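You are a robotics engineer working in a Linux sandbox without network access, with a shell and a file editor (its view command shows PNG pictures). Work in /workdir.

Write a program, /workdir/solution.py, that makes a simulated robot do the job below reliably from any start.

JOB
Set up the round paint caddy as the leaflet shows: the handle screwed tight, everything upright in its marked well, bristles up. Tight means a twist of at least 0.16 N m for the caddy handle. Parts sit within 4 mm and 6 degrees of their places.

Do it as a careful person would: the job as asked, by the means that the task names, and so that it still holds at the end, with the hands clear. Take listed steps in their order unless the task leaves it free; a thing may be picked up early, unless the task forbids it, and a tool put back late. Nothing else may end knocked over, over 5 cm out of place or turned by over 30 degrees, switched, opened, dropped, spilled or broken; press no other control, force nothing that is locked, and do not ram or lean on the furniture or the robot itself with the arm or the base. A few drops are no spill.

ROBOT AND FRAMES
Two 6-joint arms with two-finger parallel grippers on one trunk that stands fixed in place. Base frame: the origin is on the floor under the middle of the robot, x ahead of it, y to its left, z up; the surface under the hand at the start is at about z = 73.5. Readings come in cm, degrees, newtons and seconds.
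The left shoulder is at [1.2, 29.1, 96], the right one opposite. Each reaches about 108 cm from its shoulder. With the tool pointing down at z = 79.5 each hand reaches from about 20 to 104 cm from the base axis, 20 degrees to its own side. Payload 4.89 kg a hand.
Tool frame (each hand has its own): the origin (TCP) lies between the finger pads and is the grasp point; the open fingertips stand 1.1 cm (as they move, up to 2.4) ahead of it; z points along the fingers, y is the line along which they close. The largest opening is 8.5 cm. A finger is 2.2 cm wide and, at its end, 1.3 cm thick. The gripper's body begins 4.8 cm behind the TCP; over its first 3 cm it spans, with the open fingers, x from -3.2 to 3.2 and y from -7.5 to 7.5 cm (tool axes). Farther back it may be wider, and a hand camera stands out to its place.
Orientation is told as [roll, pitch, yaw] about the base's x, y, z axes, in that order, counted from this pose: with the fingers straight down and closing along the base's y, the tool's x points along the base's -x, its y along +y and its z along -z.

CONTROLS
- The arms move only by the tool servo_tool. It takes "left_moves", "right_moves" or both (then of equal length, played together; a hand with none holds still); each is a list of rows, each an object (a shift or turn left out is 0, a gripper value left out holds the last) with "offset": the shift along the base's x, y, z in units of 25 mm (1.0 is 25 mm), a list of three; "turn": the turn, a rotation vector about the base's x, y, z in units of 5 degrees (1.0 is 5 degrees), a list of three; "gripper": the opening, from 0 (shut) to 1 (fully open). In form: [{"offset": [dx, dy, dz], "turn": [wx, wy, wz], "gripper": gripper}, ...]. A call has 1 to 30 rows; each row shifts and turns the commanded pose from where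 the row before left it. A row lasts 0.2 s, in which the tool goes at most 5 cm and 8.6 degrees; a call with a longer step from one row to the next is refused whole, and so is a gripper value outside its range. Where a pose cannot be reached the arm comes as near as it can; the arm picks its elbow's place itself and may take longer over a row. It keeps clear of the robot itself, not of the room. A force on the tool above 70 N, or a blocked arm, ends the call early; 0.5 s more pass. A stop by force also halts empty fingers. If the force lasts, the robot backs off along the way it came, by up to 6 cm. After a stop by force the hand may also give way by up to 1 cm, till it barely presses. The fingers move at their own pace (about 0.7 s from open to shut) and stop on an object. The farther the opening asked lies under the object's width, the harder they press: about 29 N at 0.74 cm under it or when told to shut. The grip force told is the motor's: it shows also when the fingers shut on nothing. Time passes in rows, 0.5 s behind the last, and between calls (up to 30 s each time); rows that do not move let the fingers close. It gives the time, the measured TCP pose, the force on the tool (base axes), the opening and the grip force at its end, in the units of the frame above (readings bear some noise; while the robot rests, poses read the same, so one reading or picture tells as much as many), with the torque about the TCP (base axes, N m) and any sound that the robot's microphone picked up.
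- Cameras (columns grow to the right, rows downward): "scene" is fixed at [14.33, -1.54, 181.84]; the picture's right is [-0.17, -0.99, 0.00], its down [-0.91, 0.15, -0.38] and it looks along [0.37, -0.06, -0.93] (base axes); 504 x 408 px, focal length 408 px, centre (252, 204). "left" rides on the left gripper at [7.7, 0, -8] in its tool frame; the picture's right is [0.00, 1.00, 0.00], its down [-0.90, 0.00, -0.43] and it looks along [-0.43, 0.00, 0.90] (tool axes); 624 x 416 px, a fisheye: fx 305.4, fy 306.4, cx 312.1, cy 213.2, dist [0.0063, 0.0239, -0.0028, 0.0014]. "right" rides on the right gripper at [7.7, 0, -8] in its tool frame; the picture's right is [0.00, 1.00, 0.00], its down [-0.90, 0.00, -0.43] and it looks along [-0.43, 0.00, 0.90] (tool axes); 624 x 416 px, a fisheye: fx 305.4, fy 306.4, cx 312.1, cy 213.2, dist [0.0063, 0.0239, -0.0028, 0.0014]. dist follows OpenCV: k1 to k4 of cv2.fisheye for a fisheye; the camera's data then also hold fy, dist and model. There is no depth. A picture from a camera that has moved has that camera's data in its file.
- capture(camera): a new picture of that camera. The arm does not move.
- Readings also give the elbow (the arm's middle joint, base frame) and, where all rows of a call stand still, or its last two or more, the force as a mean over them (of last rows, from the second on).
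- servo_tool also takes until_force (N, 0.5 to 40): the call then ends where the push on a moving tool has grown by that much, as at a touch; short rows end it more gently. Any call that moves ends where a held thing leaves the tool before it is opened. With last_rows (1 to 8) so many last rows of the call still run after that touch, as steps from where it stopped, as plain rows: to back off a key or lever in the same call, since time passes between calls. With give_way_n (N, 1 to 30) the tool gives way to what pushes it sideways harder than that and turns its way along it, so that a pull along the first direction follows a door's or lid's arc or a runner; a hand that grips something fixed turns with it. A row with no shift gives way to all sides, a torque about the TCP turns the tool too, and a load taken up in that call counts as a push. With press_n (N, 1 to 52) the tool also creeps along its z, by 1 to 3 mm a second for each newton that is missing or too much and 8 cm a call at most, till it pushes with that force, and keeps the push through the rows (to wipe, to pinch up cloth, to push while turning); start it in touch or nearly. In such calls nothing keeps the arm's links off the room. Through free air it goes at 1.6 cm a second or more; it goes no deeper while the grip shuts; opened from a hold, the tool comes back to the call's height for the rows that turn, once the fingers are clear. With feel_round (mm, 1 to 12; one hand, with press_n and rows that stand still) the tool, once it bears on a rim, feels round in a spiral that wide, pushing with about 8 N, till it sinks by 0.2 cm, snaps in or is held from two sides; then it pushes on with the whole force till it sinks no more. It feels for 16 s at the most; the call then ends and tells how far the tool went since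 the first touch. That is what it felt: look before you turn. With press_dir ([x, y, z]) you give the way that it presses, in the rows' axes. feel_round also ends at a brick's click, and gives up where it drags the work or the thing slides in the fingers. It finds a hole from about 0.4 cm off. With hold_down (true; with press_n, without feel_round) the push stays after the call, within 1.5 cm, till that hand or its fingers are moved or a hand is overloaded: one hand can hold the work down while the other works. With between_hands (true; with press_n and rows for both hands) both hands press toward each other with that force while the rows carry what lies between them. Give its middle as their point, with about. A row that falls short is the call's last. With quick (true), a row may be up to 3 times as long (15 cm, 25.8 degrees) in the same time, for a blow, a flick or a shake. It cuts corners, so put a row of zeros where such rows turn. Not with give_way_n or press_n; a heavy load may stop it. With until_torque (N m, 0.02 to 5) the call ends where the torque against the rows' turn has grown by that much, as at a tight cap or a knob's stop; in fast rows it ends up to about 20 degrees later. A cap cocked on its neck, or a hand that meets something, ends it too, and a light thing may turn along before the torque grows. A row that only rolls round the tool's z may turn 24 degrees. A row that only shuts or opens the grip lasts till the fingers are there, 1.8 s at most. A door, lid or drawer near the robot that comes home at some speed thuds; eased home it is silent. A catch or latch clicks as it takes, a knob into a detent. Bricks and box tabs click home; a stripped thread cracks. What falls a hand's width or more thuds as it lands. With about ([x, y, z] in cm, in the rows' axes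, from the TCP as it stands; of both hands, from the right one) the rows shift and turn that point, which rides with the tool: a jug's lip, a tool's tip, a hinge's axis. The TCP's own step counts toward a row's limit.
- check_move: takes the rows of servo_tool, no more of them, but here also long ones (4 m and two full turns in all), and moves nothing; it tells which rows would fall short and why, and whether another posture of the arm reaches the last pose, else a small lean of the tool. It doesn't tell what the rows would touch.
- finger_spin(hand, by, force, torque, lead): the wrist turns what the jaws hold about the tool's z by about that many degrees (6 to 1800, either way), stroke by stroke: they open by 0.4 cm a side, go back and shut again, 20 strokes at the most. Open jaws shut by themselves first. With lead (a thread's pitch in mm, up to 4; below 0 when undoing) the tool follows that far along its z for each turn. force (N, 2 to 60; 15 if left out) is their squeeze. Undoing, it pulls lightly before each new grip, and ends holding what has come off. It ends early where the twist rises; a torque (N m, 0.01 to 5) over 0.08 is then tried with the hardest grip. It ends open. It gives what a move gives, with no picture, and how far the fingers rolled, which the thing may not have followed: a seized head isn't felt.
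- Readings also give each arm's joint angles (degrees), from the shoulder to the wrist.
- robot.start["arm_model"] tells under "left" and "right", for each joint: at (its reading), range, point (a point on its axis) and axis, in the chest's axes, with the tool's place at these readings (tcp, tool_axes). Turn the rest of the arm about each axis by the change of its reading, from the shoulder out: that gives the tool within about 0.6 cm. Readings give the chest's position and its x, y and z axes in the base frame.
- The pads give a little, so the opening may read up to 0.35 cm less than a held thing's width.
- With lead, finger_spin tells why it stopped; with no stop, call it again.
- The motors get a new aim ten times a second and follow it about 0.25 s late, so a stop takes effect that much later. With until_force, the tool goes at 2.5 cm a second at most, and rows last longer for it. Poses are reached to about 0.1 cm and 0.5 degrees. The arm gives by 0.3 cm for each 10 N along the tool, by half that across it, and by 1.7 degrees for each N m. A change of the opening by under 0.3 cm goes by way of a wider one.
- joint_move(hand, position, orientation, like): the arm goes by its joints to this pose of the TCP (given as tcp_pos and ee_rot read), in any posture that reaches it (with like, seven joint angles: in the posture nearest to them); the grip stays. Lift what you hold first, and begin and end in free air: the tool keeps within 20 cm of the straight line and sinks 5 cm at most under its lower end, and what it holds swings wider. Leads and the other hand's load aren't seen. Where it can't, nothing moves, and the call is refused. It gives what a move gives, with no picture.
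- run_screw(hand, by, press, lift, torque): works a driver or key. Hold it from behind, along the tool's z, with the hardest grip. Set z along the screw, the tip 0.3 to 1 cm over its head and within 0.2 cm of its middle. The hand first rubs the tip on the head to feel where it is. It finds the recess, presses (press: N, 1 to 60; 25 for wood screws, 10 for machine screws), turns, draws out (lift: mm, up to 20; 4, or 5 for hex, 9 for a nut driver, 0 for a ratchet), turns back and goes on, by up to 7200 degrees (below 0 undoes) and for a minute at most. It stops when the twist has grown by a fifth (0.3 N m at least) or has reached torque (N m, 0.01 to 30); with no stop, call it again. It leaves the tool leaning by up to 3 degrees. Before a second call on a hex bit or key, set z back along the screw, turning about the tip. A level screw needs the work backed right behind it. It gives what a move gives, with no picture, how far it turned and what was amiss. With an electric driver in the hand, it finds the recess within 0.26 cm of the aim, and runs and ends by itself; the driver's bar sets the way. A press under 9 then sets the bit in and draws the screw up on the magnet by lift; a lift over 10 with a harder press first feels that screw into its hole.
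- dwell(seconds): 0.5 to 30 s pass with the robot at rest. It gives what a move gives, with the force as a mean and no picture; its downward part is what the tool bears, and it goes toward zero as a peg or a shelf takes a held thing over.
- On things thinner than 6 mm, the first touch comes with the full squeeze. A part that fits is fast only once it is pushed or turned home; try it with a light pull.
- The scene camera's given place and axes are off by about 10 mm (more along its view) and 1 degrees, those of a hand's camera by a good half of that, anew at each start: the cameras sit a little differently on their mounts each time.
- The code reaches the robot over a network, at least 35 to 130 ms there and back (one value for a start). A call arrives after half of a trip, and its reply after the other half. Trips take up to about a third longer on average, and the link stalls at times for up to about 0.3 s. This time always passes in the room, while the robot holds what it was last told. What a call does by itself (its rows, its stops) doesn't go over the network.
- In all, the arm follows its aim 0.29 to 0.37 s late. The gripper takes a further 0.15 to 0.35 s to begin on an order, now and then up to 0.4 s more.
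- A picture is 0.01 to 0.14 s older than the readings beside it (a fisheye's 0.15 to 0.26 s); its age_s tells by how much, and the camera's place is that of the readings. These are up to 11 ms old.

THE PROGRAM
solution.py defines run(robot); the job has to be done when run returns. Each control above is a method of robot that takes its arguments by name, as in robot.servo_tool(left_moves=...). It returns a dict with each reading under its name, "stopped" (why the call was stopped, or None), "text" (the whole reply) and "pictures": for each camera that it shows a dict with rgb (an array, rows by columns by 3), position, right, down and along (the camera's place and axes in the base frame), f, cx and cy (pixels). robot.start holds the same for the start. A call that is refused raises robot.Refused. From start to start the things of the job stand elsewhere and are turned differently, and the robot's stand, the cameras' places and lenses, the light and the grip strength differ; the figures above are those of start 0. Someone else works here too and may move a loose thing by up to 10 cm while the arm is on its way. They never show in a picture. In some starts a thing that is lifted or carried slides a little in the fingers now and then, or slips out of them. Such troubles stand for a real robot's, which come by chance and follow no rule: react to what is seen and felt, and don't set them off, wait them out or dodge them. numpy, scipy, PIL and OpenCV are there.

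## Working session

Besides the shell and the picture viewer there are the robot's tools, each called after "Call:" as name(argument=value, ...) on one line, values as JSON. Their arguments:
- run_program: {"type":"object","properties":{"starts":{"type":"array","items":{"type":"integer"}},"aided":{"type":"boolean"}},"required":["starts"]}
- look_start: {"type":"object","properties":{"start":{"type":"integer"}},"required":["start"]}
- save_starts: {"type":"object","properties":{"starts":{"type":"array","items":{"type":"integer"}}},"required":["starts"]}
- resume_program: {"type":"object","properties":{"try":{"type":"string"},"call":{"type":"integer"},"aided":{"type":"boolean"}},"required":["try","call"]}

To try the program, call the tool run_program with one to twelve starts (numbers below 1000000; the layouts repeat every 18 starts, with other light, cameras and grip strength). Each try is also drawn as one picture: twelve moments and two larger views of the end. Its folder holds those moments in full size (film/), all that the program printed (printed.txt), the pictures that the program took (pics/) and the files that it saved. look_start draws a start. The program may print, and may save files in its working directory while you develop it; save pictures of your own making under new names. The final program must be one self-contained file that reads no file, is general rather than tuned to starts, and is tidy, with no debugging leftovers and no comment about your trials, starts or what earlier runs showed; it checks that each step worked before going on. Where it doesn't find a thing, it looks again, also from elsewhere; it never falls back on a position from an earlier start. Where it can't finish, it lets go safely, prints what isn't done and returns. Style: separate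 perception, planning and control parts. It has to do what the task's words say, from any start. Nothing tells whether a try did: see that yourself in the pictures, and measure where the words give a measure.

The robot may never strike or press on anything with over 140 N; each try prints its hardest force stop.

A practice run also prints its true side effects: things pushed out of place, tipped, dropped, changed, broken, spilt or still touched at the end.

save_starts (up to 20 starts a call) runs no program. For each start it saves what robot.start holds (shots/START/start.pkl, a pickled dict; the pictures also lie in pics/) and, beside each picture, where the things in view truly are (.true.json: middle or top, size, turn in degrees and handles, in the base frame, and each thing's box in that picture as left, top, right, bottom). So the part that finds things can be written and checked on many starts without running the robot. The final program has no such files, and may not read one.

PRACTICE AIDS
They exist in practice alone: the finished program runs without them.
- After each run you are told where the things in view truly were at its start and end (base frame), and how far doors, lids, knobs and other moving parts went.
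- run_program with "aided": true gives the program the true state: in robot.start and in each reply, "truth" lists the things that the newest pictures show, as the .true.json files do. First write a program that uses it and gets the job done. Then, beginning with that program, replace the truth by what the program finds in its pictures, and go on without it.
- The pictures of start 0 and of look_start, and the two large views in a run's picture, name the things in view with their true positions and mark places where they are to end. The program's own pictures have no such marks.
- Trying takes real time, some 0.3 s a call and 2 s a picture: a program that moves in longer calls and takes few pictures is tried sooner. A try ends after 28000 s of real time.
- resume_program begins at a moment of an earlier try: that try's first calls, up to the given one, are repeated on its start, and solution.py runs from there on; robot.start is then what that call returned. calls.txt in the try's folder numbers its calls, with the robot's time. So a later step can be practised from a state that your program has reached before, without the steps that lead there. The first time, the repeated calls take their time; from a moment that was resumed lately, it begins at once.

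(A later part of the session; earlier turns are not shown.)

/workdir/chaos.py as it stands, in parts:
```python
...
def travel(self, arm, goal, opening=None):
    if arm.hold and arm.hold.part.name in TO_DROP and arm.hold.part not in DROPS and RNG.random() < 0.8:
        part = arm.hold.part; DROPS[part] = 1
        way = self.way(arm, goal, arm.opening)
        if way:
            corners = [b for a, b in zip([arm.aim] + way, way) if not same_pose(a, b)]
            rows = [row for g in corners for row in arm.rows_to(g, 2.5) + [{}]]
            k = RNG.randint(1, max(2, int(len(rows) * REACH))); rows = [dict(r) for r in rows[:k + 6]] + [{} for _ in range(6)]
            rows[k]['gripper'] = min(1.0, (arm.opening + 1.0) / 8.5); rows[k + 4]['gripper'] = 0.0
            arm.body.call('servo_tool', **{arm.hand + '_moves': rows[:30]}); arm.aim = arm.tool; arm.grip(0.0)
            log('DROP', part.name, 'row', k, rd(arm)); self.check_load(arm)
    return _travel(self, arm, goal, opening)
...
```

Call:
run_program(starts=[5,8,10,11,12], aided=true)

```text
start 5: the program crashed; ended at 112 s after 62 calls; force stops 0; side effects: stand handle is still touched; picture: runs/018_start5/film.png
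truly, at the start (base frame, cm): round paint caddy middle [68.5, -1.0, 76.3], turned -90.0 degrees; sealed base coat jar middle [58.3, -23.1, 77.2], turned 4.0 degrees; sealed silver glitter bottle middle [60.5, 40.3, 79.3], turned 162.0 degrees; sealed gold glitter bottle middle [54.3, -40.5, 79.3], turned 7.0 degrees; sealed silver metallic bottle middle [56.0, -33.3, 78.6], turned 133.0 degrees; sealed gold metallic bottle middle [60.0, 29.7, 78.6], turned -43.0 degrees; sealed pearl metallic bottle middle [53.3, 23.8, 78.6], turned 112.0 degrees; sealed flake pot middle [61.8, 17.9, 76.8], turned 165.0 degrees; blue mixing beaker middle [68.5, 38.4, 76.3], turned 129.0 degrees; fine detail brush middle [83.9, -24.5, 75.1], turned 5.0 degrees; narrow chip brush middle [79.4, -24.8, 75.1], turned 5.0 degrees; wide chip brush middle [72.7, -25.4, 75.1], turned 5.0 degrees; caddy handle middle [80.1, -37.4, 79.1], turned -85.0 degrees; brass knob middle [58.0, -49.5, 74.4], turned 90.0 degrees; brass knob middle [65.0, -49.5, 74.4], turned 90.0 degrees; brush rest middle [77.4, -23.9, 74.3], turned -85.0 degrees
truly, at the end (base frame, cm): round paint caddy middle [68.5, -1.0, 76.3], turned -90.0 degrees; sealed base coat jar middle [58.3, -23.1, 77.2], turned 4.0 degrees; sealed silver glitter bottle middle [60.5, 40.3, 79.3], turned 162.0 degrees; sealed gold glitter bottle middle [54.3, -40.5, 79.3], turned 7.0 degrees; sealed silver metallic bottle middle [56.0, -33.3, 78.6], turned 133.0 degrees; sealed gold metallic bottle middle [60.0, 29.7, 78.6], turned -43.0 degrees; sealed pearl metallic bottle middle [53.3, 23.8, 78.6], turned 112.0 degrees; sealed flake pot middle [61.8, 17.9, 76.8], turned 165.0 degrees; blue mixing beaker middle [68.5, 38.4, 76.3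], turned 129.0 degrees; fine detail brush middle [83.9, -24.5, 75.1], turned 5.0 degrees; narrow chip brush middle [79.4, -24.8, 75.1], turned 5.0 degrees; wide chip brush middle [72.7, -25.4, 75.1], turned 5.0 degrees; caddy handle middle [68.5, -1.1, 87.8], turned -85.0 degrees; brush rest middle [77.4, -23.9, 74.3], turned -85.0 degrees; leaflet middle [83.6, 35.2, 86.8], turned -90.0 degrees
Traceback (most recent call last):
  File "solution.py", line 2261, in run
    try: _run(robot)
         ~~~~^^^^^^^
  File "solution.py", line 2291, in _run
    try: install(w, p); log('RESULT ok', p.name)
         ~~~~~~~^^^^^^
  File "solution.py", line 2137, in install
    transfer(worker, part)
    ~~~~~~~~^^^^^^^^^^^^^^
  File "solution.py", line 2122, in transfer
    worker.screw_in(arm)
    ~~~~~~~~~~~~~~~^^^^^
  File "solution.py", line 2210, in g
    r = f(*a, **k)
  File "solution.py", line 1984, in screw_in
    hold, place = arm.hold, self.insert(arm)
                            ~~~~~~~~~~~^^^^^
  File "solution.py", line 1975, in insert
    place = self.hover_over_seat(arm)
  File "solution.py", line 1938, in hover_over_seat
    self.travel(arm, lifted(scene, place))
    ~~~~~~~~~~~^^^^^^^^^^^^^^^^^^^^^^^^^^^
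  File "solution.py", line 2281, in travel
    rows[k]['gripper'] = min(1.0, (arm.opening + 1.0) / 8.5); rows[k + 4]['gripper'] = 0.0
                                                              ~~~~^^^^^^^
IndexError: list index out of range

start 8: the program crashed; ended at 116 s after 63 calls; force stops 0; side effects: stand handle is still touched; picture: runs/018_start8/film.png
truly, at the start (base frame, cm): round paint caddy middle [73.5, 9.0, 76.3], turned -90.0 degrees; sealed base coat jar middle [62.1, -10.6, 77.2], turned -122.0 degrees; sealed silver glitter bottle middle [68.7, 42.4, 79.3], turned -30.0 degrees; sealed gold glitter bottle middle [70.4, -27.8, 79.3], turned 147.0 degrees; sealed silver metallic bottle middle [60.9, -23.7, 78.6], turned 102.0 degrees; sealed gold metallic bottle middle [57.9, 29.4, 78.6], turned -5.0 degrees; sealed pearl metallic bottle middle [65.7, 48.6, 78.6], turned 72.0 degrees; sealed flake pot middle [71.1, 26.8, 76.8], turned 74.0 degrees; blue mixing beaker middle [65.4, 35.3, 76.3], turned 5.0 degrees; fine detail brush middle [89.8, -19.6, 75.1], turned 1.0 degrees; narrow chip brush middle [85.3, -19.6, 75.1], turned 1.0 degrees; wide chip brush middle [78.5, -19.7, 75.1], turned 1.0 degrees; caddy handle middle [71.0, -11.4, 79.1], turned 117.0 degrees; leaflet middle [87.3, 46.9, 86.8], turned -92.0 degrees; brass knob middle [63.0, -39.5, 74.4], turned 90.0 degrees; brass knob middle [70.0, -39.5, 74.4], turned 90.0 degrees
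truly, at the end (base frame, cm): round paint caddy middle [73.5, 9.0, 76.3], turned -90.0 degrees; sealed base coat jar middle [62.1, -10.6, 77.2], turned -122.0 degrees; sealed silver glitter bottle middle [68.7, 42.4, 79.3], turned -30.0 degrees; sealed gold glitter bottle middle [70.4, -27.8, 79.3], turned 147.0 degrees; sealed silver metallic bottle middle [60.9, -23.7, 78.6], turned 102.0 degrees; sealed gold metallic bottle middle [57.9, 29.4, 78.6], turned -5.0 degrees; sealed pearl metallic bottle middle [65.7, 48.6, 78.6], turned 72.0 degrees; sealed flake pot middle [71.1, 26.8, 76.8], turned 74.0 degrees; blue mixing beaker middle [65.4, 35.3, 76.3], turned 5.0 degrees; fine detail brush middle [89.8, -19.6, 75.1], turned 1.0 degrees; narrow chip brush middle [85.3, -19.6, 75.1], turned 1.0 degrees; wide chip brush middle [78.5, -19.7, 75.1], turned 1.0 degrees; caddy handle middle [73.5, 9.0, 87.8], turned 132.0 degrees; brush rest middle [83.3, -18.6, 74.3], turned -89.0 degrees; easel base middle [67.5, -64.0, 76.1], turned -90.0 degrees; brass knob middle [63.0, -39.5, 74.4], turned 90.0 degrees
Traceback (most recent call last):
  File "solution.py", line 2261, in run
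    try: _run(robot)
         ~~~~^^^^^^^
  File "solution.py", line 2291, in _run
    try: install(w, p); log('RESULT ok', p.name)
         ~~~~~~~^^^^^^
  File "solution.py", line 2137, in install
    transfer(worker, part)
    ~~~~~~~~^^^^^^^^^^^^^^
  File "solution.py", line 2122, in transfer
    worker.screw_in(arm)
    ~~~~~~~~~~~~~~~^^^^^
  File "solution.py", line 2210, in g
    r = f(*a, **k)
  File "solution.py", line 1984, in screw_in
    hold, place = arm.hold, self.insert(arm)
                            ~~~~~~~~~~~^^^^^
  File "solution.py", line 1975, in insert
    place = self.hover_over_seat(arm)
  File "solution.py", line 1938, in hover_over_seat
    self.travel(arm, lifted(scene, place))
    ~~~~~~~~~~~^^^^^^^^^^^^^^^^^^^^^^^^^^^
  File "solution.py", line 2281, in travel
    rows[k]['gripper'] = min(1.0, (arm.opening + 1.0) / 8.5); rows[k + 4]['gripper'] = 0.0
                                                              ~~~~^^^^^^^
IndexError: list index out of range

start 10: the program crashed; ended at 492 s after 206 calls; force stops 0; side effects: stand gold glitter is still touched; picture: runs/018_start10/film.png
truly, at the start (base frame, cm): round paint caddy middle [65.6, 4.5, 76.3], turned 6.0 degrees; sealed base coat jar middle [49.2, -30.7, 77.2], turned 92.0 degrees; sealed silver glitter bottle middle [53.7, 48.8, 79.3], turned 103.0 degrees; sealed gold glitter bottle middle [56.4, -35.1, 79.3], turned 6.0 degrees; sealed silver metallic bottle middle [61.4, -24.8, 78.6], turned 109.0 degrees; sealed gold metallic bottle middle [49.2, 25.9, 78.6], turned 180.0 degrees; sealed pearl metallic bottle middle [56.2, 38.4, 78.6], turned -172.0 degrees; sealed flake pot middle [48.8, 40.9, 76.8], turned 155.0 degrees; blue mixing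 beaker middle [62.2, 31.7, 76.3], turned -102.0 degrees; fine detail brush middle [82.2, -20.1, 75.1], turned 4.0 degrees; narrow chip brush middle [77.7, -20.5, 75.1], turned 4.0 degrees; wide chip brush middle [70.9, -21.0, 75.1], turned 4.0 degrees; caddy handle middle [56.6, -14.2, 79.1], turned 54.0 degrees; leaflet middle [79.2, 42.3, 86.8], turned -90.0 degrees; little moon picture middle [74.5, -46.5, 79.8], turned -90.0 degrees; brass knob middle [60.0, -44.5, 74.4], turned 90.0 degrees
truly, at the end (base frame, cm): round paint caddy middle [65.6, 4.5, 76.3], turned 5.0 degrees; sealed base coat jar middle [49.2, -30.7, 77.2], turned 92.0 degrees; sealed silver glitter bottle middle [53.7, 48.8, 79.3], turned 103.0 degrees; sealed gold glitter bottle middle [48.3, 11.4, 83.7], turned -91.0 degrees; sealed silver metallic bottle middle [61.4, -24.8, 78.6], turned 109.0 degrees; sealed gold metallic bottle middle [49.2, 25.9, 78.6], turned 180.0 degrees; sealed pearl metallic bottle middle [56.2, 38.4, 78.6], turned -172.0 degrees; sealed flake pot middle [48.8, 40.9, 76.8], turned 155.0 degrees; blue mixing beaker middle [72.1, 11.4, 77.5], turned -28.0 degrees; fine detail brush middle [82.2, -20.1, 75.1], turned 4.0 degrees; narrow chip brush middle [77.7, -20.5, 75.1], turned 4.0 degrees; wide chip brush middle [70.9, -21.0, 75.1], turned 4.0 degrees; caddy handle middle [65.6, 4.5, 83.5], turned 79.0 degrees; leaflet middle [79.2, 42.3, 86.8], turned -90.0 degrees; brush rest middle [75.6, -19.6, 74.3], turned -86.0 degrees
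Trying again: the caddy handle slipped out of the fingers.
Trying again: the mixing beaker slipped out of the fingers.
Trying again: the left hand was stopped: the arm fell short.
Trying again: the gold glitter slipped out of the fingers.
Trying again: the right hand was stopped: the arm fell short.
Setting down: the right hand was stopped: the arm fell short.
Setting down: the right hand was stopped: the arm fell short.
Setting down: the right hand was stopped: the arm fell short.
Traceback (most recent call last):
  File "solution.py", line 2261, in run
    try: _run(robot)
         ~~~~^^^^^^^
  File "solution.py", line 2291, in _run
    try: install(w, p); log('RESULT ok', p.name)
         ~~~~~~~^^^^^^
  File "solution.py", line 2137, in install
    transfer(worker, part)
    ~~~~~~~~^^^^^^^^^^^^^^
  File "solution.py", line 2112, in transfer
    plan = plan_transfer(worker.scene, part)
  File "solution.py", line 2210, in g
    r = f(*a, **k)
  File "solution.py", line 1584, in plan_transfer
    pick = plan_pick(scene, part)
  File "solution.py", line 1533, in plan_pick
    return (plan_passing if part.is_brush else plan_direct)(scene, part, limit)
           ~~~~~~~~~~~~~~~~~~~~~~~~~~~~~~~~~~~~~~~~~~~~~~~~^^^^^^^^^^^^^^^^^^^^
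  File "solution.py", line 1466, in plan_direct
    for pick in pick_options(scene, part, hand, GRIP_HEIGHTS[part.kind], leans):
                ~~~~~~~~~~~~^^^^^^^^^^^^^^^^^^^^^^^^^^^^^^^^^^^^^^^^^^^^^^^^^^^
  File "solution.py", line 1430, in pick_options
    pose, others = scene.loose[part], scene.parts([part])
                   ~~~~~~~~~~~^^^^^^
KeyError: Part(name='gold glitter', kind='glitter', well_angle=239.0, well_radius=1.81, profile=((1.55, 0.0, 'gold'), (1.68, 0.2, 'gold'), (1.68, 7.4, 'gold'), (1.36, 8.0, 'gold'), (1.36, 10.1, 'green'), (1.3, 10.2, 'green'), (0.45, 10.21, 'green'), (0.22, 11.6, 'green')))

start 11: the program ran to its end; ended at 905 s after 446 calls; force stops 0; side effects: none; picture: runs/018_start11/film.png
truly, at the start (base frame, cm): round paint caddy middle [63.3, 4.1, 76.3], turned -178.0 degrees; sealed base coat jar middle [55.3, -22.9, 77.2], turned 4.0 degrees; sealed silver glitter bottle middle [41.1, 28.3, 79.3], turned -45.0 degrees; sealed gold glitter bottle middle [49.2, -30.3, 79.3], turned 176.0 degrees; sealed silver metallic bottle middle [55.1, -13.6, 78.6], turned -94.0 degrees; sealed gold metallic bottle middle [46.8, 39.0, 78.6], turned -66.0 degrees; sealed pearl metallic bottle middle [44.2, 3.4, 78.6], turned 172.0 degrees; sealed flake pot middle [59.5, 23.5, 76.8], turned -25.0 degrees; blue mixing beaker middle [50.1, 26.7, 76.3], turned -141.0 degrees; fine detail brush middle [75.2, -19.8, 75.1], turned 3.0 degrees; narrow chip brush middle [70.7, -20.0, 75.1], turned 3.0 degrees; wide chip brush middle [64.0, -20.3, 75.1], turned 3.0 degrees; caddy handle middle [46.8, -13.6, 79.1], turned 86.0 degrees; little moon picture middle [69.5, -46.5, 79.8], turned -90.0 degrees; picture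 holder middle [69.5, -46.5, 75.0], turned -90.0 degrees; brass knob middle [55.0, -44.5, 74.4], turned 90.0 degrees
truly, at the end (base frame, cm): round paint caddy middle [63.3, 4.1, 76.3], turned -178.0 degrees; sealed base coat jar middle [55.3, -22.9, 77.2], turned 4.0 degrees; sealed silver glitter bottle middle [71.5, 8.9, 80.5], turned -132.0 degrees; sealed gold glitter bottle middle [67.9, 12.3, 80.5], turned -132.0 degrees; sealed silver metallic bottle middle [62.9, 13.6, 79.8], turned -70.0 degrees; sealed gold metallic bottle middle [46.8, 39.0, 78.6], turned -66.0 degrees; sealed pearl metallic bottle middle [44.2, 3.4, 78.6], turned 172.0 degrees; sealed flake pot middle [59.5, 23.5, 76.8], turned -25.0 degrees; blue mixing beaker middle [45.7, 33.3, 76.0], turned -147.0 degrees; fine detail brush middle [75.2, -19.8, 75.1], turned 3.0 degrees; narrow chip brush middle [70.7, -20.0, 75.1], turned 3.0 degrees; wide chip brush middle [64.0, -20.3, 75.1], turned 3.0 degrees; caddy handle middle [63.3, 4.1, 83.5], turned 132.0 degrees; easel mast middle [54.0, -50.5, 74.2], turned -90.0 degrees; easel mast middle [54.0, -55.5, 74.2], turned -90.0 degrees; brass knob middle [48.0, -44.5, 74.4], turned 90.0 degrees
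Trying again: the caddy handle slipped out of the fingers.
Trying again: the mixing beaker slipped out of the fingers.
Trying again: no hand can take the mixing beaker where it is.
Trying again: no hand can take the mixing beaker where it is.
Trying again: no hand can take the mixing beaker where it is.
Trying again: no hand can take the mixing beaker where it is.
Trying again: no hand can take the mixing beaker where it is.
Trying again: no hand can take the mixing beaker where it is.
Trying again: no hand can take the mixing beaker where it is.
Trying again: no hand can take the mixing beaker where it is.
Trying again: no hand can take the mixing beaker where it is.
FAIL mixing beaker the mixing beaker cannot be put in its place
Trying again: the gold glitter slipped out of the fingers.
Trying again: the silver glitter slipped out of the fingers.
Trying again: the silver metallic slipped out of the fingers.

start 12: the program ran to its end; ended at 904 s after 509 calls; force stops 0; side effects: stand handle on the floor; picture: runs/018_start12/film.png
truly, at the start (base frame, cm): round paint caddy middle [66.1, 9.3, 76.3], turned 91.0 degrees; sealed base coat jar middle [52.1, -9.4, 77.2], turned -78.0 degrees; sealed silver glitter bottle middle [52.0, 38.5, 79.3], turned 71.0 degrees; sealed gold glitter bottle middle [64.1, -28.5, 79.3], turned 172.0 degrees; sealed silver metallic bottle middle [62.3, -10.5, 78.6], turned 57.0 degrees; sealed gold metallic bottle middle [48.9, 23.8, 78.6], turned 155.0 degrees; sealed pearl metallic bottle middle [55.6, 50.0, 78.6], turned -49.0 degrees; sealed flake pot middle [61.2, 43.2, 76.8], turned -161.0 degrees; blue mixing beaker middle [64.6, 33.9, 76.3], turned -19.0 degrees; fine detail brush middle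 [81.9, -16.7, 75.1], turned -3.0 degrees; narrow chip brush middle [77.4, -16.5, 75.1], turned -3.0 degrees; wide chip brush middle [70.6, -16.1, 75.1], turned -3.0 degrees; caddy handle middle [51.5, -19.1, 79.1], turned -65.0 degrees; leaflet middle [79.7, 45.5, 86.8], turned -90.0 degrees; brush rest middle [75.4, -15.3, 74.3], turned -93.0 degrees; brass knob middle [53.0, -39.5, 74.4], turned 90.0 degrees
truly, at the end (base frame, cm): round paint caddy middle [66.1, 9.3, 76.3], turned 91.0 degrees; sealed base coat jar middle [52.1, -9.4, 77.2], turned -78.0 degrees; sealed silver glitter bottle middle [70.6, 1.1, 80.5], turned 41.0 degrees; sealed gold glitter bottle middle [64.2, -34.8, 75.2], turned 179.0 degrees; sealed silver metallic bottle middle [75.4, 9.3, 79.8], turned 70.0 degrees; sealed gold metallic bottle middle [48.9, 23.8, 78.6], turned 155.0 degrees; sealed pearl metallic bottle middle [55.6, 50.0, 78.6], turned -49.0 degrees; sealed flake pot middle [61.2, 43.2, 76.8], turned -161.0 degrees; blue mixing beaker middle [58.1, 39.7, 75.9], turned 56.0 degrees; fine detail brush middle [81.9, -16.7, 75.1], turned -3.0 degrees; narrow chip brush middle [77.4, -16.5, 75.1], turned -3.0 degrees; wide chip brush middle [70.6, -16.1, 75.1], turned -3.0 degrees; easel mast middle [59.0, -50.5, 74.2], turned -90.0 degrees; easel base middle [57.5, -64.0, 76.1], turned -90.0 degrees; easel mast middle [59.0, -45.5, 74.2], turned -90.0 degrees; brass knob middle [53.0, -39.5, 74.4], turned 90.0 degrees
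Trying again: the caddy handle slipped out of the fingers.
FAIL caddy handle the caddy handle cannot be found
Trying again: the mixing beaker slipped out of the fingers.
Trying again: no hand can take the mixing beaker where it is.
Trying again: no hand can take the mixing beaker where it is.
Trying again: no hand can take the mixing beaker where it is.
Trying again: no hand can take the mixing beaker where it is.
Trying again: no hand can take the mixing beaker where it is.
Trying again: no hand can take the mixing beaker where it is.
Trying again: no hand can take the mixing beaker where it is.
Trying again: no hand can take the mixing beaker where it is.
Trying again: no hand can take the mixing beaker where it is.
FAIL mixing beaker the mixing beaker cannot be put in its place
Trying again: the gold glitter slipped out of the fingers.
FAIL gold glitter the gold glitter cannot be found
Trying again: the silver glitter slipped out of the fingers.
Trying again: the silver metallic slipped out of the fingers.
```

```bash
cd /workdir && sed -i 's/k = RNG.randint(1, max(2, int(len(rows) \* REACH))); rows = \[dict(r) for r in rows\[:k + 6\]\] + \[{} for _ in range(6)\]/k = RNG.randint(1, max(2, int(len(rows) * REACH))); rows = [dict(r) for r in rows[:k + 6]] + [{} for _ in range(8)]; rows = rows[:30]; k = min(k, 24)/; s/if arm.hold and arm.hold.part.name in TO_DROP and arm.hold.part not in DROPS and RNG.random() < 0.8:/if arm.hold and arm.hold.part.name in TO_DROP and arm.hold.part not in DROPS and length(goal.place - arm.aim.place) > 5:/' chaos.py; grep -v "lower left\|caddy v\|stop finger\|changed by as" runs/018_start10/log.txt | cut -c1-230 | head -50
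```

```text
[42]  find_missing v0,1,2,3,4,5,6,7,8,9,10,11,12 missing [] {}
[42]  recheck v0,1,2,3,4,5,6,7,8,9,10,11,12 missing []
[42] PLAN caddy handle right lean 0 cost 0.5  t 62.6 cpu 21 mem 308 17:13
[45]  recheck v13 missing [] [ 56.64 -14.13  79.1 ] moved [0.   0.04 0.  ] q 0.62 TRUE [56.6, -14.2, 79.1] tilt 0 yaw 54.0
[51]  grip r [ 56.64 -14.16  83.88] [ 0.   0.2 15.2] F[-0.4  0.6  0.9] o3.53 width 3.52 err [ 0.   -0.03  0.02]
[54] SCREW_IN
[56] DROP caddy handle row 4 r [61.08 -4.75 91.61] [ 0.   0.2 17.9] F[0.2 0.  0.2] o0.0
[56] >>> Trying again: the caddy handle slipped out of the fingers.
[68]  recheck v15,16,17,18 missing ['caddy handle']
[68]  find_missing v15,16,17,18 missing [] {'caddy handle': ([56.5, -14.1, 79.1], np.float64(1.0))}
[68] PLAN caddy handle right lean 0 cost 0.5  t 121.5 cpu 23 mem 308 17:14
[71]  recheck v19 missing [] [ 56.56 -14.11  79.1 ] moved [0.02 0.04 0.  ] q 0.60 TRUE [56.5, -14.2, 79.1] tilt 0 yaw 65.0
[76]  grip r [ 56.53 -14.16  83.87] [-0.1 -0.4 15.3] F[ 0.2 -0.9  0.9] o3.52 width 3.52 err [ 0.04 -0.04  0.03]
[79] SCREW_IN
[93] RESULT ok caddy handle
[93] PLAN mixing beaker left lean 0 cost 0.6  t 276.1 cpu 24 mem 308 17:17
[97]  recheck v23 missing [] [62.17 31.8  76.3 ] moved [-0.1  -0.19  0.  ] q 0.79 TRUE [62.2, 31.7, 76.3] tilt 0 yaw -102.0
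[102]  grip l [62.17 31.77 79.28] [-0.1  0.  -0.1] F[-0.4  0.3  0. ] o4.83 width 4.94 err [-0.   -0.03 -0.08]
[107] DROP mixing beaker row 4 l [65.6  24.8  87.47] [ 0.2  0.  -4.1] F[-0.1 -0.2  0. ] o0.01
[107] >>> Trying again: the mixing beaker slipped out of the fingers.
[119]  seat mixing beaker v25,26,27,28 None sh 0.52 pr 0.00 [71.96 11.5  77.5 ] TRUE [63.1, 20.6, 76.0] tilt 89 yaw -175.0
[119]  recheck v25,26,27,28 missing ['mixing beaker']
[119]  find_missing v25,26,27,28 missing [] {'mixing beaker': ([63.1, 20.6, 76.1], np.float64(0.02))}
[119] PLAN mixing beaker left lean 90 cost 7.4 relay [ 52.47 -16.02  73.5 ] t 321.2 cpu 27 mem 308 17:18
[123]  recheck v29 missing [] [63.09 20.69 76.11] moved [-0.06  0.08  0.  ] q 0.71 TRUE [63.1, 20.6, 76.0] tilt 89 yaw -175.0
[127]  grip l [62.97 19.24 76.75] [ 14.5  -1.5 -87.1] F[0.6 1.2 0.3] o4.8 width 4.94 err [ 0.05 -0.04 -0.04]
[130] SET_DOWN
[136] >>> Trying again: the left hand was stopped: the arm fell short.
[136] PLAN mixing beaker left lean 0 cost 0.6  t 360.7 cpu 29 mem 308 17:18
[139]  recheck v32 missing [] [ 52.51 -15.95  76.3 ] moved [0.04 0.07 0.  ] q 0.66 TRUE [52.5, -16.0, 76.3] tilt 0 yaw -60.0
[146]  grip l [ 52.51 -15.94  79.17] [  0.3   0.1 -44.9] F[-0.4 -0.4 -1.2] o4.79 width 4.94 err [0.01 0.   0.03]
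[161]  seat mixing beaker v36 (array([0.08, 0.04, 0.  ]), 'lean 0.0') sh 0.83 pr 0.99 [71.98 11.44 77.5 ] TRUE [72.1, 11.4, 77.5] tilt 0 yaw -28.0
[161] RESULT ok mixing beaker
[161] PLAN gold glitter right lean 0 cost 0.5  t 404.9 cpu 30 mem 308 17:19
[165]  recheck v37 missing [] [ 56.32 -35.09  79.3 ] moved [-0.07 -0.09  0.  ] q 0.78 TRUE [56.4, -35.1, 79.3] tilt 0 yaw 6.0
[169]  grip r [ 56.27 -35.12  80.79] [-0.1  0.  -0.2] F[ 0.7 -0.2  0.4] o3.42 width 3.36 err [ 0.05 -0.03  0.01]
[173]   stop servo_tool None ['heard: thud'] r [ 58.4  -21.92  94.08] [0.  0.  7.5] F[-0.4 -0.5  0.1] o0.0 
[174] DROP gold glitter row 8 r [ 58.4  -21.92  94.08] [0.  0.  7.5] F[ 0.3  0.2 -0.4] o0.0
[174] >>> Trying again: the gold glitter slipped out of the fingers.
[186]  seat gold glitter v39,40,41,42 None sh 0.24 pr 0.00 [61.39 -3.84 80.5 ] TRUE [49.8, -38.7, 75.2] tilt 90 yaw 149.0
[186]  recheck v39,40,41,42 missing ['gold glitter']
[186]  find_missing v39,40,41,42 missing [] {'gold glitter': ([49.8, -38.6, 75.2], np.float64(0.0))}
[186] PLAN gold glitter right lean 90 cost 3.6 relay [ 52.47 -16.02  73.5 ] t 447.9 cpu 33 mem 308 17:20
[190]  recheck v43 missing [] [ 49.86 -38.6   75.18] moved [0.04 0.01 0.  ] q 0.76 TRUE [49.8, -38.7, 75.2] tilt 90 yaw 149.0
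[198]  grip r [ 49.64 -38.98  75.87] [  -0.1    0.  -120.3] F[ 0.3 -0.1  0.6] o3.45 width 3.36 err [ 0.06  0.   -0.05]
[201] SET_DOWN
[203] >>> Trying again: the right hand was stopped: the arm fell short.
[203] PUT_AWAY
[203] SET_DOWN
[204] >>> Setting down: the right hand was stopped: the arm fell short.
```

```bash
cd /workdir && grep "DROP\|find_missing\|RESULT\|PLAN" runs/018_start11/log.txt runs/018_start12/log.txt | cut -c15-200 | awk '{k=$0; sub(/\[[0-9]*\]/,"",k); sub(/v[0-9,]*/,"",k); if(k!=p) print; p=k}'
```

```text
11/log.txt:[42]  find_missing v0,1,2,3,4,5,6,7,8,9,10,11,12 missing [] {}
11/log.txt:[42] PLAN caddy handle right lean 0 cost 0.5  t 64.2 cpu 22 mem 314 17:13
11/log.txt:[61] DROP caddy handle row 1 r [ 49.26 -10.8   91.16] [-0.3  0.1 17.7] F[0.  0.4 0. ] o0.0
11/log.txt:[73]  find_missing v15,16,17,18 missing [] {'caddy handle': ([46.8, -13.4, 79.1], np.float64(1.0))}
11/log.txt:[73] PLAN caddy handle right lean 0 cost 0.5  t 128.4 cpu 24 mem 314 17:14
11/log.txt:[142] RESULT ok caddy handle
11/log.txt:[142] PLAN mixing beaker right lean 0 cost 0.6  t 347.5 cpu 28 mem 314 17:18
11/log.txt:[157] DROP mixing beaker row 2 r [51.29 21.38 86.19] [ 0.1 -0.1 42. ] F[0.2 0.  0.9] o0.0
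11/log.txt:[170]  find_missing v31,32,33,34 missing [] {'mixing beaker': ([45.7, 33.4, 76.1], np.float64(0.01))}
11/log.txt:[182]  find_missing v35,36,37,38 missing [] {}
11/log.txt:[278] RESULT FAIL mixing beaker the mixing beaker cannot be put in its place TRUE [45.7, 33.3, 76.0] tilt 89 yaw -147.0
11/log.txt:[278] PLAN gold glitter left lean 0 cost 0.5  t 585.8 cpu 40 mem 314 17:23
11/log.txt:[292] DROP gold glitter row 2 l [ 49.11 -30.06  98.17] [ -0.1   0.1 -45.1] F[-0.2 -1.1 -0.3] o0.01
11/log.txt:[305]  find_missing v73,74,75,76 missing [] {'gold glitter': ([49.2, -30.2, 79.3], np.float64(1.0))}
11/log.txt:[305] PLAN gold glitter left lean 0 cost 0.5  t 635.9 cpu 43 mem 314 17:24
11/log.txt:[336] RESULT ok gold glitter
11/log.txt:[336] PLAN silver glitter right lean 0 cost 0.5  t 691.1 cpu 44 mem 314 17:25
11/log.txt:[350] DROP silver glitter row 7 r [47.95 23.83 96.63] [ 0.2  0.3 39.1] F[ 0.7 -0.2  0.2] o0.0
11/log.txt:[363]  find_missing v84,85,86,87 missing [] {'silver glitter': ([41.1, 28.4, 79.3], np.float64(1.0))}
11/log.txt:[363] PLAN silver glitter right lean 0 cost 0.5  t 745.2 cpu 48 mem 314 17:26
11/log.txt:[388] RESULT ok silver glitter
11/log.txt:[388] PLAN silver metallic left lean 0 cost 0.5  t 794.5 cpu 49 mem 314 17:27
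11/log.txt:[403] DROP silver metallic row 5 l [56.23 -3.35 89.41] [ -0.2  -0.1 -38.5] F[0.5 0.  0.8] o0.01
11/log.txt:[416]  find_missing v95,96,97,98 missing [] {'silver metallic': ([55.1, -13.5, 78.6], np.float64(1.0))}
11/log.txt:[416] PLAN silver metallic left lean 0 cost 0.5  t 850.0 cpu 51 mem 314 17:28
11/log.txt:[445] RESULT ok silver metallic
12/log.txt:[42]  find_missing v0,1,2,3,4,5,6,7,8,9,10,11,12 missing [] {}
12/log.txt:[42] PLAN caddy handle left lean 0 cost 0.5  t 61.7 cpu 21 mem 323 17:13
12/log.txt:[56] DROP caddy handle row 3 l [ 53.25 -16.1   94.6 ] [ -0.2   0.3 -41.6] F[ 0.4 -0.6 -0.6] o0.0
12/log.txt:[69]  find_missing v15,16,17,18 missing ['caddy handle'] {}
12/log.txt:[155] RESULT FAIL caddy handle the caddy handle cannot be found TRUE [73.1, -13.8, 1.7] tilt 90 yaw -101.0
12/log.txt:[155] PLAN mixing beaker left lean 0 cost 0.6  t 290.9 cpu 45 mem 323 17:17
12/log.txt:[169] DROP mixing beaker row 3 l [62.51 26.22 86.24] [ 0.   0.2 -7.4] F[-0.3  0.8  0.3] o0.0
12/log.txt:[181]  find_missing v49,50,51,52 missing [] {'mixing beaker': ([58.1, 39.6, 76.1], np.float64(0.01))}
12/log.txt:[193]  find_missing v53,54,55,56 missing [] {}
12/log.txt:[289] RESULT FAIL mixing beaker the mixing beaker cannot be put in its place TRUE [58.1, 39.7, 75.9] tilt 89 yaw 56.0
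12/log.txt:[289] PLAN gold glitter right lean 0 cost 0.5  t 518.8 cpu 58 mem 323 17:21
12/log.txt:[305] DROP gold glitter row 5 r [ 67.78 -16.48  87.87] [ 0.1  0.4 11.2] F[-0.3  0.4  0.8] o0.0
12/log.txt:[317]  find_missing v91,92,93,94 missing ['gold glitter'] {}
12/log.txt:[403] RESULT FAIL gold glitter the gold glitter cannot be found TRUE [64.2, -34.8, 75.2] tilt 90 yaw 179.0
12/log.txt:[403] PLAN silver glitter left lean 0 cost 0.5  t 722.1 cpu 79 mem 323 17:25
12/log.txt:[416] DROP silver glitter row 2 l [53.62 35.32 89.01] [ 0.3 -0.1 12.3] F[ 0.3 -0.2  0.9] o0.0
12/log.txt:[428]  find_missing v125,126,127,128 missing [] {'silver glitter': ([52.0, 38.5, 79.3], np.float64(1.0))}
12/log.txt:[428] PLAN silver glitter left lean 0 cost 0.5  t 764.9 cpu 81 mem 323 17:26
12/log.txt:[453] RESULT ok silver glitter
12/log.txt:[453] PLAN silver metallic left lean 0 cost 0.5  t 806.1 cpu 82 mem 323 17:27
12/log.txt:[466] DROP silver metallic row 3 l [ 62.5  -10.53  96.68] [  0.    0.3 -29.8] F[ 1.1 -0.1  0. ] o0.01
12/log.txt:[479]  find_missing v136,137,138,139 missing [] {'silver metallic': ([62.5, -10.6, 78.6], np.float64(1.0))}
12/log.txt:[479] PLAN silver metallic left lean 0 cost 0.5  t 851.0 cpu 85 mem 323 17:27
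12/log.txt:[508] RESULT ok silver metallic
```

```bash
cd /workdir; ls; wc -l src/*.py; cat build.sh
```

```text
__pycache__
ba.pkl
ba.py
build.sh
chaos.py
corners.pkl
dev.py
e1.py
e2.py
e3.py
e4.py
e5.py
ed.py
exp1.py
exp2.py
exp3.py
exp4.py
lay.py
lib0.py
mkres.py
mont.py
o11.py
off.py
pics
runs
shots
solution.py
src
src_v013
src_v014
start0
sv.sh
t.py
t2.py
t3.py
tp.py
v
vz.py
   334 src/p0_base.py
   240 src/p1a_views.py
    44 src/p1b_table.py
   264 src/p1c_parts.py
   289 src/p1d_scene.py
   152 src/p2a_arm.py
   279 src/p2b_plans.py
   115 src/p3a_robot.py
   310 src/p3b_skills.py
   164 src/p4_job.py
  2191 total
#!/bin/bash
cd /workdir; if [ "$1" = dev ]; then cat src/p*.py dev.py $2 > solution.py; else cat src/p*.py > solution.py; fi; python3 -m py_compile solution.py && wc -l solution.py
```

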